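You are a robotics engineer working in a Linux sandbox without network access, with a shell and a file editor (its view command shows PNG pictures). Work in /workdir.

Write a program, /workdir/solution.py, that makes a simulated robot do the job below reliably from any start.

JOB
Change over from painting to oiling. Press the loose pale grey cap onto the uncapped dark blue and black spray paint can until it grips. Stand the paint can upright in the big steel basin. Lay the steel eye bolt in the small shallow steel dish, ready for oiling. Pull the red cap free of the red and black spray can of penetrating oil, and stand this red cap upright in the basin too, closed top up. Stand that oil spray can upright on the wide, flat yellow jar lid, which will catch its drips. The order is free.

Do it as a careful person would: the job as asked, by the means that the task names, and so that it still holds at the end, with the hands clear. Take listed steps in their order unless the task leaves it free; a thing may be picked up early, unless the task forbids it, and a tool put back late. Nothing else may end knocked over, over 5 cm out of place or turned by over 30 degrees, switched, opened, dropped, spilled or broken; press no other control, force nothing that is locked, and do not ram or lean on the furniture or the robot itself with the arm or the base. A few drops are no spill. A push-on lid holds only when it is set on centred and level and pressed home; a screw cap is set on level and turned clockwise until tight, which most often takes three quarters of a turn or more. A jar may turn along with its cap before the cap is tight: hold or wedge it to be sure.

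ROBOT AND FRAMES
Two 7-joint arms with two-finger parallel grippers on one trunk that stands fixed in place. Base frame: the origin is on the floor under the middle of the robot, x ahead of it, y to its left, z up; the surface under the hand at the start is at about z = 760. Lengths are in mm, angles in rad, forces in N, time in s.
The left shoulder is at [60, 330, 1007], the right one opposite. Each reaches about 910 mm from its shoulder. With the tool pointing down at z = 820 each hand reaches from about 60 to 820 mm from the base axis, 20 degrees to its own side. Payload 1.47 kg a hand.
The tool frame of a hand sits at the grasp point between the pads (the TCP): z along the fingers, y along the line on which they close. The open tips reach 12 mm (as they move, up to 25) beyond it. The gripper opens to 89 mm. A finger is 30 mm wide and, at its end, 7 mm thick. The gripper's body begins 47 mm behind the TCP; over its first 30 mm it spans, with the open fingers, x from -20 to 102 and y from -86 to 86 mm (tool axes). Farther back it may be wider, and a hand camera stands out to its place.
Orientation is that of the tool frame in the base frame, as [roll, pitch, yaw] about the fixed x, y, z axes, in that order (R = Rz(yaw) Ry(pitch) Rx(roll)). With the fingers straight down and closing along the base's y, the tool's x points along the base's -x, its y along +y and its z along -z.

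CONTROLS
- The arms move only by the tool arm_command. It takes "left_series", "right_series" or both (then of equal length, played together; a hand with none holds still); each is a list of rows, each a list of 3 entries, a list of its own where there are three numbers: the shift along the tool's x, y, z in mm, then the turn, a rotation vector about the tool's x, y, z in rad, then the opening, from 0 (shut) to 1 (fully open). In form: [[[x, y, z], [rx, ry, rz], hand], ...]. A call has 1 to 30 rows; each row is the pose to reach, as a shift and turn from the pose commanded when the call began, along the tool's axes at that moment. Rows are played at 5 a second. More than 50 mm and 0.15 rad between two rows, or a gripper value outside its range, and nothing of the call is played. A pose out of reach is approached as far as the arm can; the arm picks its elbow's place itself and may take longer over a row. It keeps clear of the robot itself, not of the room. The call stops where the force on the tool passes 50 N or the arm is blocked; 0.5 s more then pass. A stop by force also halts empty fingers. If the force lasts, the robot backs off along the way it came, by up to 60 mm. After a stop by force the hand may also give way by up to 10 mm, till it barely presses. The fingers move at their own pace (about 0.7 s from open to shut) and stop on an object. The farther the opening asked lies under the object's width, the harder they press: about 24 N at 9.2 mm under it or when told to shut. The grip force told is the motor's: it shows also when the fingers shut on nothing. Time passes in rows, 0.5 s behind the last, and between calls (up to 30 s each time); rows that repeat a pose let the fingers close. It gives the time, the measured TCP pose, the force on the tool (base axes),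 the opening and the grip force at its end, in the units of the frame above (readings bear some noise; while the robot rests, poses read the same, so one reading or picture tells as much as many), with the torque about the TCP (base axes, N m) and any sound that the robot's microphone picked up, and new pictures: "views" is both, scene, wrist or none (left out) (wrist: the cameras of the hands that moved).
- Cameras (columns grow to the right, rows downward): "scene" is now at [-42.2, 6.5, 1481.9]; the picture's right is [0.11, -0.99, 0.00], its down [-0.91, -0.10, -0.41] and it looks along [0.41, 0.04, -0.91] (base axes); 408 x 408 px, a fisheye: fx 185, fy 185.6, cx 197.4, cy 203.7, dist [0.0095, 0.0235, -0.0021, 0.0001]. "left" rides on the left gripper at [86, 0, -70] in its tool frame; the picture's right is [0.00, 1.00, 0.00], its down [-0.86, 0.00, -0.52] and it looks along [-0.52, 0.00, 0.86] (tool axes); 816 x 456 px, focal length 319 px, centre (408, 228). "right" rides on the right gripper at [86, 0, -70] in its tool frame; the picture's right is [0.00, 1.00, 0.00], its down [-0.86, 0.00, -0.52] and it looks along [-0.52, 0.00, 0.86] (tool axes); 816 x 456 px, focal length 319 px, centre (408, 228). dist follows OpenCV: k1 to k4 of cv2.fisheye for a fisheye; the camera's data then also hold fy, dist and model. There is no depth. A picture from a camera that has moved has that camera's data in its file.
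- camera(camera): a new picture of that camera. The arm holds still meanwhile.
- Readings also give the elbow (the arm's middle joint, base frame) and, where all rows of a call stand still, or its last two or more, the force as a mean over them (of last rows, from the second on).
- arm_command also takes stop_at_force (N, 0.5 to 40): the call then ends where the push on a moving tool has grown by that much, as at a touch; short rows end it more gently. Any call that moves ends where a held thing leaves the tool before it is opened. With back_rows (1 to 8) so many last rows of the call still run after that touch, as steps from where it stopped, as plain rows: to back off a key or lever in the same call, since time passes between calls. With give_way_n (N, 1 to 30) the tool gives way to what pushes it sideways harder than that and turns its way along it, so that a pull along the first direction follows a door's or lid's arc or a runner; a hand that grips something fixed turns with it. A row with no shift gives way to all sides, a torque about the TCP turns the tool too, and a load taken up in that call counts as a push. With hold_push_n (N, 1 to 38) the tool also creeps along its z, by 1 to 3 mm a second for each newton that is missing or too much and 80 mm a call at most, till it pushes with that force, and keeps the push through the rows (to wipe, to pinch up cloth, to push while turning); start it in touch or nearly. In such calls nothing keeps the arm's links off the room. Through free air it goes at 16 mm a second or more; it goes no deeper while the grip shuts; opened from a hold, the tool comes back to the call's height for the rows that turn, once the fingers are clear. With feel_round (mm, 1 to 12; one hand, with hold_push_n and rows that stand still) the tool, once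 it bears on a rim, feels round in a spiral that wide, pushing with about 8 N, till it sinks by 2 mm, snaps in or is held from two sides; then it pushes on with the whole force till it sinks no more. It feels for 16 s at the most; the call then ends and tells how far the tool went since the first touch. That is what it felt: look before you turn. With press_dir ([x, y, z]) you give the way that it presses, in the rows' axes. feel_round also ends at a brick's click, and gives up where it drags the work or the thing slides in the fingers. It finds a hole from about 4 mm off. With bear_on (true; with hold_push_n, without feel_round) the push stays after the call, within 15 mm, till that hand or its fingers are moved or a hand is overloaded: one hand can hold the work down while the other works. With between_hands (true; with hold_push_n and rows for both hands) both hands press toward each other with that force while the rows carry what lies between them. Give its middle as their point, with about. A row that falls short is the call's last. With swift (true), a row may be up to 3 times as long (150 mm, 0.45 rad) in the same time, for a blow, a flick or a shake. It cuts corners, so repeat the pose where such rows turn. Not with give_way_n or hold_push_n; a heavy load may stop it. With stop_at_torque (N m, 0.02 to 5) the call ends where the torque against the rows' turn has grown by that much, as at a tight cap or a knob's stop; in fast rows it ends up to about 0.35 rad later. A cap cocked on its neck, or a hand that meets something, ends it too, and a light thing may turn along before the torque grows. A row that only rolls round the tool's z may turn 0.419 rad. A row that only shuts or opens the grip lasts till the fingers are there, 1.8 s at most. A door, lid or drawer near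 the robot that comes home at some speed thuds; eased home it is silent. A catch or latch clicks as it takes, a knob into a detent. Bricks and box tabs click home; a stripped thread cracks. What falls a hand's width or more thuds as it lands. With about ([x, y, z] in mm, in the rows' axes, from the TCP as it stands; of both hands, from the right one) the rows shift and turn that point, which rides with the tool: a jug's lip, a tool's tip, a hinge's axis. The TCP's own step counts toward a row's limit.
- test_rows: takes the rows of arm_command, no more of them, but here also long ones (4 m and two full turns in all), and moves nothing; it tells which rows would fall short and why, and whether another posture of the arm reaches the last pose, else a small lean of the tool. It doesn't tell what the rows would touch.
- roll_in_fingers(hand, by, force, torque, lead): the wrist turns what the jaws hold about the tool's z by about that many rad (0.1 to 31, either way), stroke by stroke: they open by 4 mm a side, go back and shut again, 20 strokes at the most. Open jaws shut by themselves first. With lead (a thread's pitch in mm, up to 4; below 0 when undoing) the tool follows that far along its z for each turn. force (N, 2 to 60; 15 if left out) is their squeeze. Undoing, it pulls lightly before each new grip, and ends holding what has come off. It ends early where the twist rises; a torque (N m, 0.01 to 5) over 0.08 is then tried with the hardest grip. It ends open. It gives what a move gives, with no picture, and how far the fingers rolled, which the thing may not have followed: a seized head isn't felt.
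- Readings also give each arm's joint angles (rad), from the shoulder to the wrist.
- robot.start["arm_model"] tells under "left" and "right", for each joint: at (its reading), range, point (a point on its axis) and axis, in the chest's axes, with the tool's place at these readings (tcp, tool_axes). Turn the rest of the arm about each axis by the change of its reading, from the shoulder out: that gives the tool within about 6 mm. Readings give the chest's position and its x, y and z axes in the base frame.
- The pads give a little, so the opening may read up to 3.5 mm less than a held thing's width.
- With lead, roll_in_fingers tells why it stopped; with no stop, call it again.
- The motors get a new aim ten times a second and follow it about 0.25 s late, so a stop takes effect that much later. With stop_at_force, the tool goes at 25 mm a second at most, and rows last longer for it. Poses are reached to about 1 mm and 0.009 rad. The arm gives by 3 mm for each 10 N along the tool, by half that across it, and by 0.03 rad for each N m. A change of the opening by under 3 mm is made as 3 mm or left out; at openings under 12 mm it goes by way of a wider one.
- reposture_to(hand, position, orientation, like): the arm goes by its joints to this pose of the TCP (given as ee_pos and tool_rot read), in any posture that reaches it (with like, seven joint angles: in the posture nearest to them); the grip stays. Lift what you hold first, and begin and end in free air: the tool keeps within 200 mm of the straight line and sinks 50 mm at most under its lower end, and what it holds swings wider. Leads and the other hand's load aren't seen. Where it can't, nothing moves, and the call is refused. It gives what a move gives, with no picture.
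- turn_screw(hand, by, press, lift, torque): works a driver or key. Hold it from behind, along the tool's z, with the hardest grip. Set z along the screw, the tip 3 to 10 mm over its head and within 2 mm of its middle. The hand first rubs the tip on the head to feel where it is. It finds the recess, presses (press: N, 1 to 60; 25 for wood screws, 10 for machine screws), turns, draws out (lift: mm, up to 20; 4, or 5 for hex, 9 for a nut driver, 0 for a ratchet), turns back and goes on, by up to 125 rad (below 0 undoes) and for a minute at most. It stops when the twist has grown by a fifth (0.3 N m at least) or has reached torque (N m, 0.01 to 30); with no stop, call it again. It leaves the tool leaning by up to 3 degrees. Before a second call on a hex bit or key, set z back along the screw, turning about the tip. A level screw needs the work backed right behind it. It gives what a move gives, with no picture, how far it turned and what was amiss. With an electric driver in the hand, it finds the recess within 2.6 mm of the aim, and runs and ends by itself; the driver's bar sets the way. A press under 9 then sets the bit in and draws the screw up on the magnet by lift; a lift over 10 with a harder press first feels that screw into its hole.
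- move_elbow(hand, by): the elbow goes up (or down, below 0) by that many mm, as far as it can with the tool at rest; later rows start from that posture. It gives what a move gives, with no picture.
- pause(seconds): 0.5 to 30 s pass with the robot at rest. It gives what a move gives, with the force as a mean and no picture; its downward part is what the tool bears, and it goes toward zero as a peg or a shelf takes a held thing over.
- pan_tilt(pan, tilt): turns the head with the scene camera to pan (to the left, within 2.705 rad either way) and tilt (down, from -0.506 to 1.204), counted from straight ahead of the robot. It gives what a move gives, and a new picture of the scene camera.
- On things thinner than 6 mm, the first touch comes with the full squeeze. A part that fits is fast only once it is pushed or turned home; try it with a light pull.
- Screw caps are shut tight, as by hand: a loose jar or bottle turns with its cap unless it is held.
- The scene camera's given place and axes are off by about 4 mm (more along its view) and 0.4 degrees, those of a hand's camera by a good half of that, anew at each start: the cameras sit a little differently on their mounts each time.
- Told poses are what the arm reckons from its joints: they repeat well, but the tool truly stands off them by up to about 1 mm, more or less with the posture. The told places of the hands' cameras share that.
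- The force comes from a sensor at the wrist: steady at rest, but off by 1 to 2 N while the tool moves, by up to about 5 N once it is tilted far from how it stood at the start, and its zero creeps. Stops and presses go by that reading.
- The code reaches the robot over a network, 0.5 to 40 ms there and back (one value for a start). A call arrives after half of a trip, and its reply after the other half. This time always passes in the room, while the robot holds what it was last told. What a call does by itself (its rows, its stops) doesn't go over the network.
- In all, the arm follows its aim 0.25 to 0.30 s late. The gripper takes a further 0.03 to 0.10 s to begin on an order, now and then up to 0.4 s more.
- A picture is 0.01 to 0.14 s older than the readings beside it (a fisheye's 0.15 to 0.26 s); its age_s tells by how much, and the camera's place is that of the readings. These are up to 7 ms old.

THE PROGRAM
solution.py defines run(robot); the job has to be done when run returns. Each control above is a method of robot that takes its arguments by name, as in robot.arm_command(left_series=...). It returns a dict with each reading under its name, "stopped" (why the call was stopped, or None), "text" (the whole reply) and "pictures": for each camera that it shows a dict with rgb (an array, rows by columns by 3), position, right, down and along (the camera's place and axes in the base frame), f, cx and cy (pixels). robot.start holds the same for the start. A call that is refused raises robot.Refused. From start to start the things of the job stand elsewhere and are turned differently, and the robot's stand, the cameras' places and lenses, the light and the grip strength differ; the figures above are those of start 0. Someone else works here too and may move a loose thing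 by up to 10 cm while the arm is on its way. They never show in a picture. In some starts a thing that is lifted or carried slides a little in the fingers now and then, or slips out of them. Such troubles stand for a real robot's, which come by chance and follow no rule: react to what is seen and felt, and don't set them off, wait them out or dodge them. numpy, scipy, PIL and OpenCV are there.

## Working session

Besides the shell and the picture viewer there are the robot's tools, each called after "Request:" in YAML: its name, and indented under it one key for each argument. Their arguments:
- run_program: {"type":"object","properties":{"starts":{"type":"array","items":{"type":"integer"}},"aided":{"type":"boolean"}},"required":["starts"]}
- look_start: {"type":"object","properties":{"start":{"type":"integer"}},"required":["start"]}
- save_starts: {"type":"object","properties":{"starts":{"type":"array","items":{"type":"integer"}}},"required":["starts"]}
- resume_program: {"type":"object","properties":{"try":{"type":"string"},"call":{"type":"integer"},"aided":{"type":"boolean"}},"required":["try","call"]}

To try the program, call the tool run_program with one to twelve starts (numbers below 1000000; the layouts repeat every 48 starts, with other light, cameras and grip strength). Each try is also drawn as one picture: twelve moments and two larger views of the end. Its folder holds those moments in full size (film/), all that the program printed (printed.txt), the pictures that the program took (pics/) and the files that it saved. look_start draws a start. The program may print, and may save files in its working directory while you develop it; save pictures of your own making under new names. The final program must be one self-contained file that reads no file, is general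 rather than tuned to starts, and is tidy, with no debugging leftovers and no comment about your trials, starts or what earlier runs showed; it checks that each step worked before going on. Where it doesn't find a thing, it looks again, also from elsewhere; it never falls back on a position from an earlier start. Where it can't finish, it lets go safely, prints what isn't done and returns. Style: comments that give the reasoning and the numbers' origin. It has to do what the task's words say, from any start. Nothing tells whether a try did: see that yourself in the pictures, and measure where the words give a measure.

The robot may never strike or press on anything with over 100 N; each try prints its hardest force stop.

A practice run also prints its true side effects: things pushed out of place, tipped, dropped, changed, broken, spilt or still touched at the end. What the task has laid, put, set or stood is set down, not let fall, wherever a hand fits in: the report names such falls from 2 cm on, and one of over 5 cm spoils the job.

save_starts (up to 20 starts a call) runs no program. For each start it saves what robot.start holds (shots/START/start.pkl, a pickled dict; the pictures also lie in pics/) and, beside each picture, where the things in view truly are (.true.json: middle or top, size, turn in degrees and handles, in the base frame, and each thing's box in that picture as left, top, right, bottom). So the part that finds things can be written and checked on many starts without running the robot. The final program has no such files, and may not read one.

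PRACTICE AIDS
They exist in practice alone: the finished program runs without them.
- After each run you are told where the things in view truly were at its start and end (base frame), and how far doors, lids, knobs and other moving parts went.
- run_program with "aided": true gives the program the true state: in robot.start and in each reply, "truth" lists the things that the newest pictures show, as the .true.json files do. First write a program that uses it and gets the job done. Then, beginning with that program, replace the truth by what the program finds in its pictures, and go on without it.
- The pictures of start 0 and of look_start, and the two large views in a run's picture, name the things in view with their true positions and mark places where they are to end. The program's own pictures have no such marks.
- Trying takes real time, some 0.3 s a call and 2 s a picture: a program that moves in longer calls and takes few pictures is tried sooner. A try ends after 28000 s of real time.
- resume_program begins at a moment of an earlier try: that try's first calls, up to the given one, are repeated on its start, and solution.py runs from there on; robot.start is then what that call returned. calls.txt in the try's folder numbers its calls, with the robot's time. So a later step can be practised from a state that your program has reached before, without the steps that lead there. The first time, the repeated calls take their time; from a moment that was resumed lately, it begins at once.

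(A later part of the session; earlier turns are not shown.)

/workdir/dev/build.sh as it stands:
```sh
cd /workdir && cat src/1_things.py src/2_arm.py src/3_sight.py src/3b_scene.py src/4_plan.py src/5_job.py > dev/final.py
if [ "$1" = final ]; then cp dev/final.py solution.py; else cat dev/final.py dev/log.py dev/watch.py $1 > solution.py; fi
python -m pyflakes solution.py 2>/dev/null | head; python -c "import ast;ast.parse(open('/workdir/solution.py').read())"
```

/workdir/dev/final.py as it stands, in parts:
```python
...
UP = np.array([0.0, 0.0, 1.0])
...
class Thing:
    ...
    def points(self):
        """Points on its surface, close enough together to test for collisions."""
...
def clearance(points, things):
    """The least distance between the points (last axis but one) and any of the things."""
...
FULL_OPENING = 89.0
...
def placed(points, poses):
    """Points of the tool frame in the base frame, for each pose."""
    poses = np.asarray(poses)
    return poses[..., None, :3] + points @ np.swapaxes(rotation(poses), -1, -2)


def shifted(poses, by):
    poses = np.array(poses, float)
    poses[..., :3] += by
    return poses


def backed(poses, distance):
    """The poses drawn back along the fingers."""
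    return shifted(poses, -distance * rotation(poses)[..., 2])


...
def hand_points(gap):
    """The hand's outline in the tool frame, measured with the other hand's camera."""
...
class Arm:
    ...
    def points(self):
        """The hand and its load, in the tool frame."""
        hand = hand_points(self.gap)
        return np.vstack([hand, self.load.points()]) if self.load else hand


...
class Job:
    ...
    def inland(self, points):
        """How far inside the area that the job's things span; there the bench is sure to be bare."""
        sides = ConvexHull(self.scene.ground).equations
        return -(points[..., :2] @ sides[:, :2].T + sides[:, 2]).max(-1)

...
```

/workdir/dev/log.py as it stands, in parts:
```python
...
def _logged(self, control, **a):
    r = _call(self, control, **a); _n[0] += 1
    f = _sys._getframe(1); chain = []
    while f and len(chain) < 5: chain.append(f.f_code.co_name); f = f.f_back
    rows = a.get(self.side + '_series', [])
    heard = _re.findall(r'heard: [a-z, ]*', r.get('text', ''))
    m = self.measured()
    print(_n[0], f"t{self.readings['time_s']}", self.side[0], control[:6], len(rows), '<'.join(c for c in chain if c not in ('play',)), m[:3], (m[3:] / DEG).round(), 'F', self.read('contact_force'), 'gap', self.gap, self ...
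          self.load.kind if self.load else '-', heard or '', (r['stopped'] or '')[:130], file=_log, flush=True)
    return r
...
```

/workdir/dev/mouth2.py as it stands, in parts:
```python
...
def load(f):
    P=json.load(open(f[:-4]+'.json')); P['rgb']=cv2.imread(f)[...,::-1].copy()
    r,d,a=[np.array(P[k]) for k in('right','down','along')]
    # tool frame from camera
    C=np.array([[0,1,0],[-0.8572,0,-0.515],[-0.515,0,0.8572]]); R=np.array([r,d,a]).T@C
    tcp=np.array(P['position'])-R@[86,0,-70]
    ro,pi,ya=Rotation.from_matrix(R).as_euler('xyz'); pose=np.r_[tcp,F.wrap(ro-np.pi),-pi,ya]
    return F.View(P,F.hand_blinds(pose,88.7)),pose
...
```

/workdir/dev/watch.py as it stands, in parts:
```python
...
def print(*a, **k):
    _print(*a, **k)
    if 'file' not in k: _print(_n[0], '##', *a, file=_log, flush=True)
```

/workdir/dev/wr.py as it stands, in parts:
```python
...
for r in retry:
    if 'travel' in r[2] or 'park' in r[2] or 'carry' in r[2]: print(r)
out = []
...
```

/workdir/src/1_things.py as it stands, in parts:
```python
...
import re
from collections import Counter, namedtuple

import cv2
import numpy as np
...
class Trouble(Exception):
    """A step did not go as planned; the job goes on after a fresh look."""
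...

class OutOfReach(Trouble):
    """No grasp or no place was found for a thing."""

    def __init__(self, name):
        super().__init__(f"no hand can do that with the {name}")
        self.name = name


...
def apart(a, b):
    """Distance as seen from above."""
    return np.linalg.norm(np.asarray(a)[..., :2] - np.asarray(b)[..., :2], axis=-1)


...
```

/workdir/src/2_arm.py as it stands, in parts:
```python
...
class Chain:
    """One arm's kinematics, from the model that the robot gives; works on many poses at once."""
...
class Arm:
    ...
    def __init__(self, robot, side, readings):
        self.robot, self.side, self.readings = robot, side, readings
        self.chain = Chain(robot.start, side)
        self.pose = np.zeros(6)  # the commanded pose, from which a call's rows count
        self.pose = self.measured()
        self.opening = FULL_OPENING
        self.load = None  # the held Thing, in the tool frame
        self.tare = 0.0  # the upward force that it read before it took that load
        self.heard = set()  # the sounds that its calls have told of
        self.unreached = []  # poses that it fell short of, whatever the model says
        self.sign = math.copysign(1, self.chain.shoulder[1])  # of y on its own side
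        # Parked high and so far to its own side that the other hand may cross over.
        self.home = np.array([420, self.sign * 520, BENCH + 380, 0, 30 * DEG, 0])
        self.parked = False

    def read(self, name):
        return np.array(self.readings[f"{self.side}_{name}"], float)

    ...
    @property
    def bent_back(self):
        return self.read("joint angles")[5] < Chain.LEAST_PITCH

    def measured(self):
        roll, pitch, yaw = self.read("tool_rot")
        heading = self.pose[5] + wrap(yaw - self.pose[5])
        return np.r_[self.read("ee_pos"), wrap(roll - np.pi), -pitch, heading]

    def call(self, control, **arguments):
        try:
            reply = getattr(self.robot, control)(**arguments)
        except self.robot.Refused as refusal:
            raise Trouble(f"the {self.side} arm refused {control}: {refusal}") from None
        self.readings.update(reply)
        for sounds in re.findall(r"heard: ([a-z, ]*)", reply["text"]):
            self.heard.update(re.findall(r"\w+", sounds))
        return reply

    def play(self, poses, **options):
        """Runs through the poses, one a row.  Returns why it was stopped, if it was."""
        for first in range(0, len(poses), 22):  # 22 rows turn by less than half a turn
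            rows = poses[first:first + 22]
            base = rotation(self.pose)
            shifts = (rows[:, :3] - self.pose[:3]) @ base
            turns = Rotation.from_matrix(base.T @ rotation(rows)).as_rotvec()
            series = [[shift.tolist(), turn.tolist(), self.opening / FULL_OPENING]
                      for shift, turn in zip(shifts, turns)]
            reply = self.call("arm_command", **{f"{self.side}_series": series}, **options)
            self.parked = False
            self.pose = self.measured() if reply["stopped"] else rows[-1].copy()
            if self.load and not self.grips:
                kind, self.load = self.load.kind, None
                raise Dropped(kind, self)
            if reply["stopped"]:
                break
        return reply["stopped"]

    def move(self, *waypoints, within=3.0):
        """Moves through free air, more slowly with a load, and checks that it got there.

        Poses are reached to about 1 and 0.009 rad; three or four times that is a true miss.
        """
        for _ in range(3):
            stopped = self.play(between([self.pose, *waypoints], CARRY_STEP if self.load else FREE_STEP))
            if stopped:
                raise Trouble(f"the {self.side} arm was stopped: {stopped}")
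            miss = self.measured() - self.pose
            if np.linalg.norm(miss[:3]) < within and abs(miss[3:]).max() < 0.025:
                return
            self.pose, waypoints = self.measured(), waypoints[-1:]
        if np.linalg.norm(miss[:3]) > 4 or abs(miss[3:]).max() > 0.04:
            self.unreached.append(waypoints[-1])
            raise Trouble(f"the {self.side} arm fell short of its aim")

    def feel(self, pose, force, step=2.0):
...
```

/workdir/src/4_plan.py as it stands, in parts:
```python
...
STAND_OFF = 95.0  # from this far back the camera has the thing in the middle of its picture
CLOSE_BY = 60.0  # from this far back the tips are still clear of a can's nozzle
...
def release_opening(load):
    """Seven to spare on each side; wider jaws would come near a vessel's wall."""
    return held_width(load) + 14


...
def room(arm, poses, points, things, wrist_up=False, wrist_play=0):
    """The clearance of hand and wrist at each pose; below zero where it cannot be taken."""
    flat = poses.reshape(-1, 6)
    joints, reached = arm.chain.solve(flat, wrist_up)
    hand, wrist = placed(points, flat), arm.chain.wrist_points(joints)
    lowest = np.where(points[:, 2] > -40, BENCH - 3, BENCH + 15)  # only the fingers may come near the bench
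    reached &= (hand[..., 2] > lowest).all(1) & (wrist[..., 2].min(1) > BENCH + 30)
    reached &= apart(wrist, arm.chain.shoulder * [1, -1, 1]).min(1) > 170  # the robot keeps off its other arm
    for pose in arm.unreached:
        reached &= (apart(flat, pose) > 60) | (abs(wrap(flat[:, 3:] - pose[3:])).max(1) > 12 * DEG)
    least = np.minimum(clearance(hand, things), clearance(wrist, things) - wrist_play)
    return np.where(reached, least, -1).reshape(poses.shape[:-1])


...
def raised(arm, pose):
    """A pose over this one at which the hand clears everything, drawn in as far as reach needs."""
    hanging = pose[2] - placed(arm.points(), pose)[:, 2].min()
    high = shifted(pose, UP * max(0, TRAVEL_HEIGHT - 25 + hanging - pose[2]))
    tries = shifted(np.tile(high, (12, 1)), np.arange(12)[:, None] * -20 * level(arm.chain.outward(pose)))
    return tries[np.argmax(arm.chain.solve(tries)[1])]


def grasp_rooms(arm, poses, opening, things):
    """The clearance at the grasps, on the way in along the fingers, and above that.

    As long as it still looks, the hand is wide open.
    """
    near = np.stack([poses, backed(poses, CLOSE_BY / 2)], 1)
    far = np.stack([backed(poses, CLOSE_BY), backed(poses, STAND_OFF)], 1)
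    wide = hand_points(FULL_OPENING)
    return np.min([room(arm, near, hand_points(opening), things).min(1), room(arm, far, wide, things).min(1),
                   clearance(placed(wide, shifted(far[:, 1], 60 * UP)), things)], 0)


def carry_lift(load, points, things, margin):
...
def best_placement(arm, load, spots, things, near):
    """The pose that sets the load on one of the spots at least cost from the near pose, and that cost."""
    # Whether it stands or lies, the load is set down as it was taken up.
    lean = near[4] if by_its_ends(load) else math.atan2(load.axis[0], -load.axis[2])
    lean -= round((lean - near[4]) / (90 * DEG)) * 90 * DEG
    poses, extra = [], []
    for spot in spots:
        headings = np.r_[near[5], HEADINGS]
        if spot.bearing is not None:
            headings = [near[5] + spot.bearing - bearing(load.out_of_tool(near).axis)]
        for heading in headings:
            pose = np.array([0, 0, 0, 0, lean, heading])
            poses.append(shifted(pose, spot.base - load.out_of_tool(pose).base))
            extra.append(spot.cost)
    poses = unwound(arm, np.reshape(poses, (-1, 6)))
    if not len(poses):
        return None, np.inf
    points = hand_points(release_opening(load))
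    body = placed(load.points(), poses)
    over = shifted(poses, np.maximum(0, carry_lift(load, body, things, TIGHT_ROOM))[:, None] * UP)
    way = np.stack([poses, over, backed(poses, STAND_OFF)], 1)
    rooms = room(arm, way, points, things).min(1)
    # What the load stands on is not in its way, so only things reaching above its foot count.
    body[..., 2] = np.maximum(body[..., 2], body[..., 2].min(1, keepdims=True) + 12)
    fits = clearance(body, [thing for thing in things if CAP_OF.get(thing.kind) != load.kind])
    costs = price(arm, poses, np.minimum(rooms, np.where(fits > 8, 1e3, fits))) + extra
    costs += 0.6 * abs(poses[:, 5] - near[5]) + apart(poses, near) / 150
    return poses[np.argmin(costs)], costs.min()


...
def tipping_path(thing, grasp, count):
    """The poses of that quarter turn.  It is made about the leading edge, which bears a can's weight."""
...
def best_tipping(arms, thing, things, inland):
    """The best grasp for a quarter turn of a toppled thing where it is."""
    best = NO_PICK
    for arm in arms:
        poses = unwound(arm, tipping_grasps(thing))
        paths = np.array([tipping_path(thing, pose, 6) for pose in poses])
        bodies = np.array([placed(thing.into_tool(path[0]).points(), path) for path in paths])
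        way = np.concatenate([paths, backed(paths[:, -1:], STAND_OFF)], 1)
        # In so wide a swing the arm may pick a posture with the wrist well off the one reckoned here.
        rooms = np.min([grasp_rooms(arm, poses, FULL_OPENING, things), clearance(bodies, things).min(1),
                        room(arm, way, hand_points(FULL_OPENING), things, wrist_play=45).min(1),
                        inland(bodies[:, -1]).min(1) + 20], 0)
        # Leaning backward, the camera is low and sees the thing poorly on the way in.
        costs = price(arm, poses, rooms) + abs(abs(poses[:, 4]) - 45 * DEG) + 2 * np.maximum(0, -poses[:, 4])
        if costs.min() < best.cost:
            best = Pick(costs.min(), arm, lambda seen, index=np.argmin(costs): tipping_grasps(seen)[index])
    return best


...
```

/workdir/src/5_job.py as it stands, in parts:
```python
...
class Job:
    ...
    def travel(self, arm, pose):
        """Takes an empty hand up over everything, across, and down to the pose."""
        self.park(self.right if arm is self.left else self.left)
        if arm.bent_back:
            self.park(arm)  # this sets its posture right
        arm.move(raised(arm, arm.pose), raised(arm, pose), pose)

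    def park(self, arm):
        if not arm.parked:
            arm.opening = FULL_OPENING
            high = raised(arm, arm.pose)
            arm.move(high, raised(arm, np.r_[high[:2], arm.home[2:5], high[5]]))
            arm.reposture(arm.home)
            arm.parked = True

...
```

Request:
resume_program:
  try: "runs/056_start12"
  call: 123

```text
start 12: the program ran to its end; ended at 177 s after 5 calls; force stops 0; side effects: none; picture: runs/058_start12/film.png
truly, at the start (base frame, mm): spray can middle [665.0, -9.0, 849.0], turned -15.0 degrees; steel basin middle [520.0, -280.0, 797.0], turned -90.0 degrees; eye bolt middle [512.0, 62.0, 764.0], turned 46.0 degrees; steel parts dish middle [412.0, 333.0, 781.0], turned -61.0 degrees; penetrating oil can middle [635.0, 109.0, 841.0], turned -171.0 degrees; lid middle [635.0, 109.0, 913.0], turned -171.0 degrees; yellow jar lid middle [630.0, 300.0, 768.0], turned -90.0 degrees; lid middle [450.0, -50.0, 786.0], turned -90.0 degrees
truly, at the end (base frame, mm): spray can middle [665.0, -9.0, 849.0], turned -15.0 degrees; steel basin middle [520.0, -280.0, 797.0], turned -90.0 degrees; eye bolt middle [512.0, 62.0, 764.0], turned 46.0 degrees; steel parts dish middle [412.0, 333.0, 781.0], turned -61.0 degrees; penetrating oil can middle [635.0, 109.0, 841.0], turned -171.0 degrees; lid middle [635.0, 109.0, 913.0], turned -171.0 degrees; yellow jar lid middle [630.0, 300.0, 768.0], turned -90.0 degrees; parts case latch middle [557.0, 766.0, 810.0], turned to -0.0 degrees (shut 0.0, open 90.0)
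truly, parts that move: top middle drawer unit drawer slides from 0 (shut) to 455 (open) mm: 0 at the start, 0 to 0 on the way, 0 at the end; second middle drawer unit drawer slides from 0 (shut) to 455 (open) mm: 0 at the start, 0 to 0 on the way, 0 at the end; blue pliers handle turns from 0 (shut) to 32 (open) degrees: 0 at the start, 0 to 0 on the way, 0 at the end; parts case latch turns from 0 (shut) to 90 (open) degrees: -0 at the start, -0 to -0 on the way, -0 at the end
[ 0.  -2.   1.8  2.8  1.5  0.9  0.5] [-200.2 -278.9  871.1]
.0]
right_ee_pos: [337.7, -60.1, 914.6]
right_tool_rot: [3.126, -1.134, 0.012]
right_contact_force: [0.5, -0.3, 0.6]
right_ft_torque: [0.02, 0.11, 0.02]
right_finger_gap: 88.9
right_grip_force: 0.1
right_joint angles: [0.002, -2.014, 1.801, 2.791, 1.492, 0.853, 0.463]
right_elbow: [-200.2, -278.9, 871.1]
right hand out of reach, approached as far as the arm can: row 1
chest position: [0.1, 0.0, 1007.1]
chest axes: [[1.0, 0.0, 0.0], [0.0, 1.0, 0.0], [0.0, 0.0, 1.0]]
head pan, tilt: [-0.066, 1.07]
[ 0.  -2.   1.8  2.8  1.5  0.9  0.5] [-200.2 -278.9  871.1] [337.7 -60.1 914.6  -0.    1.1   0. ]
  the right arm fell short of its aim
the right arm fell short of its aim [ 0.  -2.   1.8  2.8  1.5  0.9  0.5] [-200.2 -278.9  871.1] [337.7 -60.1 914.6  -0.    1.1   0. ]
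None [-0.6 -0.6  0.   2.2  0.4  1.1 -0.7] [ -33.1 -262.1 1282. ] [ 421.  -518.4 1141.1    0.     0.5    0. ]
```

```bash
cd /workdir; python dev/wr.py | cut -c1-600 | head -2; sed -i "s/if 'travel' in r\[2\] or 'park' in r\[2\] or 'carry' in r\[2\]: print(r)/if r[0] >= '025' or 'carry' not in r[2]: print(r)/" dev/wr.py; python dev/wr.py | cut -c1-160 | sed -n 3,60p | grep '^('
```

```text
13056 retries 319
[('move<carry<bring<set_down', 299), ('move<approach<grip<set_upright', 6), ('move<carry<bring<cap_paint_can', 5), ('move<travel<_push<run', 2), ('move<lower<set_upright<<lambda>', 2), ('move<park<travel<approach', 2), ('move<park<<lambda><attempt', 2), ('move<approach<rake_bolt<attempt', 1)]
('035_start43', '36', 'move<travel<_push<run', 10, '3', array([654.9,  -4. , 991.8]))
('035_start43', '37', 'move<travel<_push<run', 3, '3', array([655.8,  -4.2, 990.9]))
('036_start43', '155', 'move<approach<grip<set_upright', 5, '3', array([ 368.7, -116.7,  916.3]))
('036_start43', '156', 'move<approach<grip<set_upright', 3, '3', array([ 368.7, -116.7,  916.4]))
('036_start43', '165', 'move<approach<grip<set_upright', 5, '3', array([ 369.1, -117.7,  914.5]))
('036_start43', '166', 'move<approach<grip<set_upright', 3, '3', array([ 369.1, -117.7,  914.7]))
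('036_start43', '170', 'move<approach<grip<set_upright', 5, '3', array([ 368.4, -116. ,  918.1]))
('036_start43', '171', 'move<approach<grip<set_upright', 3, '3', array([ 368.4, -116. ,  918.1]))
('038_start100', '82', 'move<carry<bring<cap_paint_can', 3, '3', array([730.2,  95.8, 997.3]))
('038_start100', '162', 'move<carry<bring<cap_paint_can', 16, '6', array([708.3, 146.4, 924.2]))
('038_start100', '163', 'move<carry<bring<cap_paint_can', 6, '6', array([708.4, 146.3, 924.2]))
('038_start100', '186', 'move<carry<bring<cap_paint_can', 5, '4', array([710. ,  66.1, 948.4]))
('038_start100', '187', 'move<carry<bring<cap_paint_can', 4, '4', array([709.7,  67.1, 949.5]))
('053_start20', '106', 'move<approach<rake_bolt<attempt', 1, '3', array([589. , 368.7, 844.5]))
('056_start12', '112', 'move<lower<set_upright<<lambda>', 1, '13', array([424.1, -55.6, 793.8]))
('056_start12', '113', 'move<lower<set_upright<<lambda>', 13, '13', array([424.1, -55.6, 793.7]))
('056_start12', '122', 'move<park<travel<approach', 10, '6', array([337.7, -60.1, 914.6]))
('056_start12', '123', 'move<park<travel<approach', 6, '6', array([337.7, -60. , 914.6]))
('058_start12', '3', 'move<park<<lambda><attempt', 8, '6', array([337.7, -60.1, 914.6]))
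('058_start12', '4', 'move<park<<lambda><attempt', 6, '6', array([337.7, -60.1, 914.6]))Traceback (most recent call last):
  File "/workdir/dev/wr.py", line 24, in <module>
    if 'travel' in r[2] or 'park' in r[2] or 'carry' in r[2]: print(r)
                                                              ~~~~~^^^
BrokenPipeError: [Errno 32] Broken pipe
```

```bash
cd /workdir; python - <<'E'
def sub(f, old, new):
    s = open(f).read(); assert s.count(old) == 1, (f, old, s.count(old)); open(f, 'w').write(s.replace(old, new))
sub('src/1_things.py', '''class OutOfReach(Trouble):''', '''class FellShort(Trouble):
    """An arm could not follow its rows."""


class OutOfReach(Trouble):''')
sub('src/1_things.py', '''from collections import Counter, namedtuple
''', '''from collections import Counter, namedtuple
from contextlib import suppress
''')
sub('src/2_arm.py', '''    def bent_back(self):
        return self.read("joint angles")[5] < Chain.LEAST_PITCH
''', '''    def awkward(self):
        """Its wrist is bent back or its elbow has sunk; neither comes right by itself."""
        return self.read("joint angles")[5] < Chain.LEAST_PITCH or self.read("elbow")[2] < self.chain.shoulder[2] - 50
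''')
sub('src/2_arm.py', '''    def call(self, control, **arguments):''', '''    def misses(self, pose, distance=4.0, angle=0.04):
        """Poses are reached to about 1 and 0.009 rad; four times that is a true miss."""
        miss = self.measured() - pose
        return np.linalg.norm(miss[:3]) > distance or abs(miss[3:]).max() > angle

    def call(self, control, **arguments):''')
sub('src/2_arm.py', '''            self.parked = False
            self.pose = self.measured() if reply["stopped"] else rows[-1].copy()
''', '''            self.parked = False
            ended_early = reply["stopped"] or "out of reach" in reply["text"]
            self.pose = self.measured() if ended_early else rows[-1].copy()
''')
sub('src/2_arm.py', '''            if reply["stopped"]:
                break
        return reply["stopped"]
''', '''            if reply["stopped"]:
                return reply["stopped"]
            if ended_early and self.misses(rows[-1]):
                self.unreached.append(poses[-1])
                raise FellShort(f"the {self.side} arm fell short of its aim")
        return None
''')
sub('src/2_arm.py', '''        """Moves through free air, more slowly with a load, and checks that it got there.

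        Poses are reached to about 1 and 0.009 rad; three or four times that is a true miss.
        """
''', '''        """Moves through free air, more slowly with a load, and makes up for a small miss."""
''')
sub('src/2_arm.py', '''            miss = self.measured() - self.pose
            if np.linalg.norm(miss[:3]) < within and abs(miss[3:]).max() < 0.025:
                return
            self.pose, waypoints = self.measured(), waypoints[-1:]
        if np.linalg.norm(miss[:3]) > 4 or abs(miss[3:]).max() > 0.04:
            self.unreached.append(waypoints[-1])
            raise Trouble(f"the {self.side} arm fell short of its aim")
''', '''            if not self.misses(waypoints[-1], within, 0.025):
                return
            self.pose, waypoints = self.measured(), waypoints[-1:]
        if self.misses(waypoints[-1]):
            raise Trouble(f"the {self.side} arm did not get to its aim")
''')
sub('src/4_plan.py', '''    reached &= apart(wrist, arm.chain.shoulder * [1, -1, 1]).min(1) > 170  # the robot keeps off its other arm
''', '''    # The robot keeps the wrist off its trunk and its other shoulder.
    reached &= (apart(wrist, [0, 0]).min(1) > 150) & (apart(wrist, arm.chain.shoulder * [1, -1, 1]).min(1) > 170)
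''')
sub('src/5_job.py', '''        if arm.bent_back:''', '''        if arm.awkward:''')
sub('src/5_job.py', '''            arm.move(high, raised(arm, np.r_[high[:2], arm.home[2:5], high[5]]))
''', '''            with suppress(FellShort):  # an arm that has folded up gets free only by its joints
                arm.move(high, raised(arm, np.r_[high[:2], arm.home[2:5], high[5]]))
''')
sub('dev/log.py', """self.load.kind if self.load else '-', heard or '',""", """self.load.kind if self.load else '-', 'E%d' % self.read('elbow')[2], 'SHORT' if 'out of reach' in r.get('text', '') else '', heard or '',""")
E
grep -n "bent_back\|unreached" src/*.py dev/mock*.py dev/fake.py | head; sed -n 1,60p dev/fake.py; sed -n 1,80p dev/mock.py
```

```text
src/2_arm.py:158:        self.unreached = []  # poses that it fell short of, whatever the model says
src/2_arm.py:224:                self.unreached.append(poses[-1])
src/4_plan.py:93:    for pose in arm.unreached:
"""Kinematic stand-in for quick checks of the planner"""
import sys,time; sys.path.insert(0,'/workdir/dev'); sys.path.insert(0,'/workdir')
import importlib.util, numpy as np, json
from tr import *
spec=importlib.util.spec_from_file_location('sol','/workdir/solution.py'); S=importlib.util.module_from_spec(spec); spec.loader.exec_module(S)
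class R:
    class Refused(Exception): pass
    def __init__(s,n):
        s.start=start(n); th=[]
        for c in ('scene','left','right'): th+=json.load(open(f'/workdir/shots/{n}/pics/000_{c}.true.json'))['things']
        if not any(t['name']=='lid' and t['size'][2]==51 for t in th):
            b=[t for t in th if t['name']=='steel basin'][0]['centre']; th.append({'name':'lid','centre':[b[0]-70,b[1]+230,786],'size':[66,66,51]})
        s.start['truth']=th
if __name__=='__main__':
  for n in map(int,sys.argv[1:]):
    j=S.Job(R(n)); T=j.things; t0=time.time(); D=S.DEG
    def show(name,spots):
        p=S.best_pick(j.arms,T[name],spots,j.others(name))
        if not p: return name+':NONE'
        g=S.unwound(p.arm,S.grasps(T[name])[p.group][p.index])
        return f"{name[:4]}:{p.arm.side[0]} l{g[4]/D:.0f} t{g[3]/D:.0f} h{g[5]/D:.0f} c{p.cost:.1f}"
    out=[]
    p=S.plan_uncapping(j.left,j.right,T['oil can'],j.others('oil can'))
    if p: out.append(f'inplace h{p.hold[5]/D:.0f} p{p.pull[5]/D:.0f} l{p.pull[4]/D:.0f}')
    else:
        for k,sp in enumerate(j.free_spots('oil can')[:25]):
            p=S.plan_uncapping(j.left,j.right,S.Thing('capped oil can',sp.foot),j.others('oil can'))
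            if p: out.append(f'spot{k} {sp.foot[:2]} h{p.hold[5]/D:.0f} p{p.pull[5]/D:.0f} '+show('oil can',[sp])); T['oil can']=S.Thing('oil can',sp.foot); break
        else: out.append('NOSPOT')
    T['oil can']=S.Thing('oil can',T['oil can'].foot)
    out.append(show('oil can',[S.Spot(T['yellow lid'].at(16))])); T['oil can']=S.Thing('oil can',T['yellow lid'].at(16))
    out.append(show('grey cap',[S.Spot(T['paint can'].at(147))])); del T['grey cap']; T['paint can']=S.Thing('capped paint can',T['paint can'].foot)
    out.append(show('paint can',j.basin_spots('paint can')[:3])); del T['paint can']
    out.append(show('eye bolt',[S.Spot(T['dish'].at(7))]))
    print(n,' | '.join(out),f'{time.time()-t0:.1f}s')
"""Kinematic stand-in: plans the whole job on true places, with random shoves."""
import sys, io, contextlib
from v2 import *
from tr import start, truth
NM={'paint':'paint can','oil':'capped oil can','grey':'grey cap','basin':'basin','dish':'dish','yellow':'yellow lid','bolt':'eye bolt'}
def layout(s):
    T=truth(s); out={}
    T.setdefault('grey',{'centre':np.array(T['basin']['centre'])+[-70,230,0]})
    for k,kind in NM.items():
        t=T[k]; c=np.array(t['centre'],float)
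        if k=='bolt': ax=S.level(t['yaw']*S.DEG); c[2]=764; out[S.name_of(kind)]=S.Thing(kind,c-26.5*ax,ax)
        else: out[S.name_of(kind)]=S.Thing(kind,[c[0],c[1],760])
    return out
def run(s, seed=None, shoves=1, verbose=False, prep=None):
    rng=np.random.default_rng([s,seed or 0]); notes=[]
    class R:
        start=globals()['start'](s)
        class Refused(Exception): pass
    j=S.Job(R); j.things.update(layout(s))
    j.scene.ground=[p[:2] for t in j.things.values() for p in t.points()]
    if prep: prep(j,rng)
    def upd(a):
        r=a.readings; r[a.side+'_ee_pos']=a.pose[:3].copy(); r[a.side+'_tool_rot']=[np.pi+a.pose[3],-a.pose[4],a.pose[5]]
        w=0
        if a.load: w=S.held_width(a.load)-1
        else:
            for t in j.things.values():
                if not t.shape.floor and min(np.linalg.norm(t.at(h)-a.pose[:3]) for h in np.linspace(0,t.shape.length,20))<32: w=S.held_width(t.into_tool(a.pose))-1
        r[a.side+'_finger_gap']=max(a.opening,w); r[a.side+'_contact_force']=[0,0,-3.0 if a.load and 'can' in a.load.kind else 0]
    for a in j.arms:
        a.wu=False
        def play(poses,a=a,**o):
            fn=[sys._getframe(k).f_code.co_name for k in (1,2,3)]
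            ok=a.chain.solve(poses,a.wu,slack=20)[1]
            if not ok.all(): notes.append(f'unreach:{a.side[0]}:{"<".join(fn)}')
            a.pose=poses[-1].copy(); a.parked=False; upd(a)
            if fn[0] in('move','carry'):
                pts=S.placed(a.points(),poses); near=[t for t in j.things.values() if (t.shape.floor or S.apart(t.middle,poses).min()>45) and not (t.kind=='yellow lid' and a.load)]
                c=S.clearance(pts,near).min()
                if c<2: notes.append(f'touch:{a.side[0]}:{"<".join(fn)}:{min(near,key=lambda t:S.clearance(pts,[t]).min()).kind}')
            a.heard.add('snap'); return None
        def reposture(pose,wrist_up=False,a=a): a.pose=pose.copy(); a.wu=wrist_up; a.parked=False; upd(a)
        a.play=play; a.reposture=reposture; a.call=lambda *x,**k:{}
    looks=[0]; when=sorted(rng.integers(3,38,shoves)) if seed is not None else []
    def look(arm):
        looks[0]+=1; j.scene.seen=set(j.things); j.scene.lost.clear()
        while when and looks[0]>=when[0]:
            when.pop(0)
            if j.left.opening<89 and j.left.wu: continue
            names=[n for n,t in j.things.items() if t.foot[2]<765 and not any(o is not t and o.foot[2]>764.5 and S.apart(o.middle,t.foot)<t.shape.radius for o in j.things.values())
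                   and not (t.foot[2]>764.5) and min(S.apart(t.middle,a.pose) for a in j.arms)>60]
            if not names: continue
            n=names[rng.integers(len(names))]; t=j.things[n]
            for _ in range(50):
                m=S.Thing(t.kind,t.foot+rng.uniform(40,100)*S.level(rng.uniform(0,6.3)),t.axis)
                if all(S.apart(m.middle,o.middle)>max(m.shape.radius,42*(n=='eye bolt'))+max(o.shape.radius,42*(o.kind=='eye bolt'))+8 for o in j.others(n)) and j.inland(m.middle)>(20-m.shape.radius*0.5 if m.shape.floor else -40):
                    j.things[n]=m; print('  SHOVE',n,t.foot,m.foot); break
    j.scene.look=look; j.scene.search=lambda v:None
    def lower(arm,end,slide=0): arm.move(np.r_[end[:2],arm.pose[2],end[3:]]); arm.pose=end.copy(); upd(arm); return True
    j.lower=lower
    out=io.StringIO()
    with contextlib.redirect_stdout(out): undone=j.work()
    txt=out.getvalue()
    if verbose: print(txt)
    return undone, txt, sorted(set(notes)), j
def one(a):
    try: u,t,n,j=run(*a)
    except Exception as e:
        import traceback; return a,['CRASH '+repr(e)[:80]+' '+'<'.join(f.name for f in traceback.extract_tb(e.__traceback__)[::-1][:4])],'',[]
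    return a,u,t,n
if __name__=='__main__':
    from multiprocessing import Pool
    from collections import Counter
    seeds=[None] if sys.argv[1]=='0' else range(int(sys.argv[2]),int(sys.argv[3]))
    C=Counter(); N=Counter(); bad=0; rounds=Counter(); ex={}
    with Pool(2) as P:
        for a,u,t,n in P.imap(one,[(s,k,int(sys.argv[1])) for k in seeds for s in range(48)]):
            for l in set(t.splitlines()):
                if l.startswith('  ') and 'SHOVE' not in l and 'has moved' not in l: C[l]+=1; ex[l]=a
            for x in n: N[x]+=1; ex[x]=a
```

```bash
cd /workdir; cat > solution.py <<'E'
def run(robot):
    for c in ('scene',):
        for t in robot.camera(camera=c).get('truth') or []:
            if 'basin' in t['name']: print({k:v for k,v in t.items() if k not in('name','box','handles')})
E
```

```text
(no output)
```

Request:
resume_program:
  try: "runs/056_start3"
  call: 22
  aided: true

```text
start 3: the program ran to its end; ended at 38 s after 1 calls; force stops 0; side effects: spray paint/cap is still touched; picture: runs/059_start3/film.png
truly, at the start (base frame, mm): spray can middle [712.0, -92.0, 849.0], turned -150.0 degrees; steel basin middle [620.0, -280.0, 797.0], turned -90.0 degrees; eye bolt middle [599.0, 66.0, 764.0], turned 128.0 degrees; steel parts dish middle [550.0, 346.0, 781.0], turned 57.0 degrees; penetrating oil can middle [703.0, 57.0, 841.0], turned 96.0 degrees; lid middle [703.0, 57.0, 913.0], turned 96.0 degrees; yellow jar lid middle [730.0, 300.0, 768.0], turned -90.0 degrees; lid middle [550.0, -50.0, 786.0], turned -90.0 degrees
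truly, at the end (base frame, mm): spray can middle [712.0, -92.0, 849.0], turned -150.0 degrees; steel basin middle [620.0, -280.0, 797.0], turned -90.0 degrees; eye bolt middle [599.0, 66.0, 764.0], turned 128.0 degrees; steel parts dish middle [550.0, 346.0, 781.0], turned 57.0 degrees; penetrating oil can middle [703.0, 57.0, 841.0], turned 96.0 degrees; lid middle [703.0, 57.0, 913.0], turned 96.0 degrees; yellow jar lid middle [730.0, 300.0, 768.0], turned -90.0 degrees; lid middle [550.0, -50.0, 786.0], turned -90.0 degrees; top middle drawer unit drawer middle [700.0, -22.0, 627.0], slid to 0.0 (shut 0.0, open 455.0); second middle drawer unit drawer middle [700.0, -22.0, 502.0], slid to 0.0 (shut 0.0, open 455.0); brown rag middle [917.0, -51.0, 774.0], its own corners [[850.0, 43.0, 761.0], [846.0, -108.0, 761.0], [964.0, -102.0, 761.0], [997.0, -35.0, 761.0]], 45% lying open; pry bar middle [758.0, -388.0, 767.0], turned -162.0 degrees; blue pliers middle [871.0, -278.0, 766.0], turned -159.0 degrees; blue pliers handle middle [886.0, -290.0, 766.0], turned to 0.0 degrees (shut 0.0, open 32.0); red pliers middle [860.0, -330.0, 770.0], turned -179.0 degrees; small screwdriver middle [992.0, -103.0, 765.0], turned 64.0 degrees
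truly, parts that move: top middle drawer unit drawer slides from 0 (shut) to 455 (open) mm: 0 at the start, 0 to 0 on the way, 0 at the end; second middle drawer unit drawer slides from 0 (shut) to 455 (open) mm: 0 at the start, 0 to 0 on the way, 0 at the end; blue pliers handle turns from 0 (shut) to 32 (open) degrees: 0 at the start, 0 to 0 on the way, 0 at the end
{'centre': [620.0, -280.0, 797.0], 'size': [232.0, 226.0, 75.0], 'yaw': -90.0, 'tilt': 0, 'foot_top_z': [760.0, 835.0]}
```

Request:
resume_program:
  try: "runs/056_start3"
  call: 29
  aided: true

```text
start 3: the program ran to its end; ended at 50 s after 1 calls; force stops 0; side effects: none; picture: runs/060_start3/film.png
truly, at the start (base frame, mm): spray can middle [712.0, -92.0, 849.0], turned -150.0 degrees; steel basin middle [620.0, -280.0, 797.0], turned -90.0 degrees; eye bolt middle [599.0, 66.0, 764.0], turned 128.0 degrees; steel parts dish middle [550.0, 346.0, 781.0], turned 57.0 degrees; penetrating oil can middle [703.0, 57.0, 841.0], turned 96.0 degrees; lid middle [703.0, 57.0, 913.0], turned 96.0 degrees; yellow jar lid middle [730.0, 300.0, 768.0], turned -90.0 degrees; lid middle [550.0, -50.0, 786.0], turned -90.0 degrees
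truly, at the end (base frame, mm): spray can middle [712.0, -92.0, 849.0], turned -150.0 degrees; steel basin middle [639.0, -281.0, 817.0], turned -96.0 degrees; eye bolt middle [599.0, 66.0, 764.0], turned 128.0 degrees; steel parts dish middle [550.0, 346.0, 781.0], turned 57.0 degrees; penetrating oil can middle [703.0, 57.0, 841.0], turned 96.0 degrees; lid middle [703.0, 57.0, 913.0], turned 96.0 degrees; yellow jar lid middle [730.0, 300.0, 768.0], turned -90.0 degrees; lid middle [578.0, -101.0, 793.0], turned -150.0 degrees; top middle drawer unit drawer middle [700.0, -22.0, 627.0], slid to 0.0 (shut 0.0, open 455.0); brown rag middle [917.0, -51.0, 774.0], its own corners [[850.0, 43.0, 761.0], [846.0, -108.0, 761.0], [964.0, -102.0, 761.0], [997.0, -35.0, 761.0]], 45% lying open; second middle drawer unit drawer middle [700.0, -22.0, 502.0], slid to 0.0 (shut 0.0, open 455.0); plastic jar middle [1015.0, -283.0, 850.0], turned -90.0 degrees
truly, parts that move: top middle drawer unit drawer slides from 0 (shut) to 455 (open) mm: 0 at the start, 0 to 0 on the way, 0 at the end; second middle drawer unit drawer slides from 0 (shut) to 455 (open) mm: 0 at the start, 0 to 0 on the way, 0 at the end; third middle drawer unit drawer slides from 0 (shut) to 455 (open) mm: 0 at the start, 0 to 0 on the way, 0 at the end
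{'centre': [639.0, -281.0, 817.0], 'size': [232.0, 226.0, 75.0], 'yaw': -96.0, 'tilt': 18, 'foot_top_z': [735.0, 899.0]}
```

```bash
cd /workdir; python - <<'E'
def sub(f, old, new):
    s = open(f).read(); assert s.count(old) == 1, (f, old, s.count(old)); open(f, 'w').write(s.replace(old, new))
f='src/4_plan.py'
sub(f, '''def grasp_rooms(arm, poses, opening, things):''', '''def room_behind(poses, opening, things):
    """The clearance on the way along the fingers, in steps too short to pass through a vessel's wall."""
    way = np.stack([backed(poses, distance) for distance in np.arange(15, STAND_OFF, 15)], 1)
    return clearance(placed(hand_points(opening), way), things).min(1)


def grasp_rooms(arm, poses, opening, things):''')
sub(f, '''    near = np.stack([poses, backed(poses, CLOSE_BY / 2)], 1)
    far = np.stack([backed(poses, CLOSE_BY), backed(poses, STAND_OFF)], 1)
    wide = hand_points(FULL_OPENING)
    return np.min([room(arm, near, hand_points(opening), things).min(1), room(arm, far, wide, things).min(1),
                   clearance(placed(wide, shifted(far[:, 1], 60 * UP)), things)], 0)
''', '''    far = np.stack([backed(poses, CLOSE_BY), backed(poses, STAND_OFF)], 1)
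    wide = hand_points(FULL_OPENING)
    return np.min([room(arm, poses, hand_points(opening), things), room_behind(poses, opening, things),
                   room(arm, far, wide, things).min(1),
                   clearance(placed(wide, shifted(far[:, 1], 60 * UP)), things)], 0)
''')
sub(f, '''    points = hand_points(release_opening(load))
    body = placed(load.points(), poses)
''', '''    opening, body = release_opening(load), placed(load.points(), poses)
''')
sub(f, '''    rooms = room(arm, way, points, things).min(1)
''', '''    rooms = np.minimum(room(arm, way, hand_points(opening), things).min(1), room_behind(poses, opening, things))
''')
sub(f, '''        paths = np.array([tipping_path(thing, pose, 6) for pose in poses])''', '''        paths = np.array([tipping_path(thing, pose, 10) for pose in poses])''')
sub(f, '''                        inland(bodies[:, -1]).min(1) + 20], 0)''', '''                        room_behind(paths[:, -1], FULL_OPENING, things), inland(bodies[:, -1]).min(1) + 20], 0)''')
E
sed -i "s/r\[a.side+'_finger_gap'\]=max(a.opening,w);/r[a.side+'_elbow']=[0,0,1300]; r[a.side+'_finger_gap']=max(a.opening,w);/" dev/mock.py
cat dev/v2.py | head -20; sh dev/build.sh final; cd dev; time python mock.py 0 2>&1 | tail -20
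```

```text
import sys, glob, pickle, time, types, numpy as np, cv2
np.set_printoptions(precision=2, suppress=True, linewidth=170)
S = types.ModuleType('S'); exec(compile(''.join(open('/workdir/src/' + n).read() for n in ('1_things.py', '2_arm.py', '3_sight.py', '3b_scene.py', '4_plan.py', '5_job.py')), 'S', 'exec'), S.__dict__)
def frame(f):
    d = pickle.load(open(f, 'rb')); P = dict(d['cam']); P['rgb'] = cv2.imread(f[:-4] + '.png')[..., ::-1].copy()
    side = d['side']; d['pic'] = P; d['pose'] = d['poses'][side]; d['gap'] = d['gaps'][side]
    d['T'] = {n: S.Thing(*t) for n, t in d['things'].items()}
    l = d['loads'][side]; d['load'] = l and S.Thing(*l).out_of_tool(d['pose'])
    v = S.View(P, S.hand_blinds(d['pose'], d['gap'])); v.place = v.place + d['mount'] @ v.axes; v.hide([]); d['view'] = v
    return d
def true_thing(d, kind):
    n = S.name_of(kind); t = d['truth'][n]; c = np.array(t['centre'], float)
    if n == 'eye bolt': ax = S.level(t['yaw'] * S.DEG); return S.Thing(n, c - 26.5 * ax, ax)
    return S.Thing(kind, c - S.UP * S.SHAPES[n].length / 2)
def draw(view, im, th, col=(0, 255, 0), n=60):
    parts = [('eye', th.foot, S.UP), ('shank', th.foot, th.axis)] if th.kind == 'eye bolt' else [(th.kind, th.foot, th.axis)]
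    for k, foot, ax in parts:
        L = S.LOOKS[k]; a, b = S.square_to(ax)
        for r, h, sl in L.rings:
            t = np.linspace(0, 6.283, n)[:, None]; p, z = view.project(foot + h * ax + r * (np.cos(t) * a + np.sin(t) * b) - view.place)
bad 0 [(5, 32), (6, 16)]
7 unreach:r:move<park<begin (31, None, 0)
real	2m40.624s
user	5m13.190s
sys	0m3.392s
```

```bash
cd /workdir; sh dev/build.sh; cat dev/watch.py
```

```text
import pickle as _pickle, time as _time
_TN = {'spray can': 'paint can', 'penetrating oil can': 'oil can', 'eye bolt': 'eye bolt', 'steel basin': 'basin', 'steel parts dish': 'dish', 'yellow jar lid': 'yellow lid'}
def _true(truth):
    out = {}
    for t in truth or []:
        n = _TN.get(t['name'])
        if t['name'] == 'lid': n = 'grey cap' if abs(min(t['size']) - 51) < 2.5 else 'red cap'
        if n: out[n] = t
    return out
_look, _settle, _find = Scene.look, settle, Scene.find
_k = [0]; _notes = []
def _centre(t):
    n = name_of(t.kind)
    return t.at(26.5 if n == 'eye bolt' else SHAPES[n].length / 2)
def _wlook(self, arm):
    t0 = _time.process_time(); _k[0] += 1; _notes.clear()
    before = {n: (t.kind, t.foot.copy(), t.axis.copy()) for n, t in self.things.items()}; lost0 = set(self.lost)
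    loads0 = {a.side: a.load and (a.load.kind, a.load.foot.copy(), a.load.axis.copy()) for a in self.arms}
    view = _look(self, arm); R = arm.readings; T = _true(R.get('truth'))
    P = dict(R['pictures'][arm.side]); P.pop('rgb')
    _pickle.dump({'cam': P, 'side': arm.side, 'truth': T, 'mount': self.mount[arm.side], 'before': before, 'lost0': lost0, 'loads0': loads0,
                  'poses': {a.side: a.measured() for a in self.arms}, 'gaps': {a.side: a.gap for a in self.arms},
                  'joints': {a.side: a.read('joint angles') for a in self.arms},
                  'loads': {a.side: a.load and (a.load.kind, a.load.foot, a.load.axis) for a in self.arms},
                  'things': {n: (t.kind, t.foot, t.axis) for n, t in self.things.items()}}, open(f'v{_k[0]:03d}.pkl', 'wb'))
    cv2.imwrite(f'v{_k[0]:03d}.png', R['pictures'][arm.side]['rgb'][..., ::-1])
    errs = [f"{n}:{np.linalg.norm(_centre(t) - T[n]['centre']):.0f}" for n, t in self.things.items() if n in T and n in self.seen]
    if arm.load and name_of(arm.load.kind) in T:
        l = arm.load.out_of_tool(arm.measured()); errs.append(f"LOAD {(_centre(l) - T[name_of(l.kind)]['centre']) @ rotation(arm.measured())} tilt {np.degrees(np.arccos(min(1, l.axis[2]))):.1f}")
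    print(f'{_n[0]} V{_k[0]:03d} cpu{_time.process_time() - t0:.1f}', ' '.join(_notes), '| ERR', ' '.join(errs), '| LOST' if self.lost else '', *self.lost, file=_log, flush=True)
    return view
def _wfollow(self, view, name, _f=Scene.follow):
    self.hide([view], name); s = _settle(view, self.things[name]); r = _f(self, view, name)
    if s.cover > 0.2: _notes.append(f'{name[:5]}={s.score:.2f}/{s.cover:.1f}')
    return r
def _wfind(self, views, name, around, radius, *a):
    t0 = _time.process_time(); r = _find(self, views, name, around, radius, *a)
    if radius > 200 or r.score > FOUND: print(f'{_n[0]}   FIND', name, radius, len(views), r.thing and (r.thing.kind, r.thing.foot, r.thing.axis), f'{r.score:.2f} cpu{_time.process_time() - t0:.1f}', file=_log, flush=True)
    return r
Scene.look, Scene.follow, Scene.find = _wlook, _wfollow, _wfind
_print = print
def print(*a, **k):
    _print(*a, **k)
    if 'file' not in k: _print(_n[0], '##', *a, file=_log, flush=True)
```

Request:
run_program:
  starts: [1065]

```text
start 1065: the program ran to its end; ended at 244 s after 154 calls; force stops 0; side effects: none; picture: runs/061_start1065/film.png
truly, at the start (base frame, mm): spray can middle [623.0, -112.0, 849.0], turned -2.0 degrees; steel basin middle [570.0, -330.0, 797.0], turned -90.0 degrees; eye bolt middle [587.0, 11.0, 764.0], turned 122.0 degrees; steel parts dish middle [500.0, 195.0, 781.0], turned 166.0 degrees; penetrating oil can middle [737.0, 5.0, 841.0], turned 178.0 degrees; lid middle [737.0, 5.0, 913.0], turned 178.0 degrees; yellow jar lid middle [680.0, 250.0, 768.0], turned -90.0 degrees; lid middle [500.0, -100.0, 786.0], turned -90.0 degrees
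truly, at the end (base frame, mm): spray can middle [533.0, -321.0, 853.0], turned -14.0 degrees; steel basin middle [570.0, -330.0, 797.0], turned -90.0 degrees; eye bolt middle [502.0, 194.0, 778.0], turned 165.0 degrees; steel parts dish middle [500.0, 195.0, 781.0], turned 166.0 degrees; penetrating oil can middle [683.0, 248.0, 857.0], turned -167.0 degrees; lid middle [609.0, -340.0, 787.0], turned 88.0 degrees; yellow jar lid middle [680.0, 250.0, 768.0], turned -90.0 degrees; lid middle [533.0, -321.0, 937.0], turned -103.0 degrees; parts case latch middle [607.0, 716.0, 810.0], turned to -0.0 degrees (shut 0.0, open 90.0)
truly, parts that move: parts case latch turns from 0 (shut) to 90 (open) degrees: -0 at the start, -0 to -0 on the way, -0 at the end; top middle drawer unit drawer slides from 0 (shut) to 455 (open) mm: 0 at the start, 0 to 0 on the way, 0 at the end; green motor shaft turns from 0 (shut) to 360 (open) degrees: -0 at the start, -0 to -0 on the way, -0 at the end; blue pliers handle turns from 0 (shut) to 32 (open) degrees: 0 at the start, 0 to 0 on the way, 0 at the end; red pliers handle turns from 0 (shut) to 32 (open) degrees: -0 at the start, -0 to -0 on the way, -0 at the end; second middle drawer unit drawer slides from 0 (shut) to 455 (open) mm: 0 at the start, 0 to 0 on the way, 0 at the end; third middle drawer unit drawer slides from 0 (shut) to 455 (open) mm: 0 at the start, 0 to 0 on the way, 0 at the end
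Next: pull the red cap off the oil can
Next: stand the oil can on the yellow lid
Next: set the grey cap on the paint can
Next: stand the paint can in the basin
Next: lay the eye bolt in the dish
The job is done.
```

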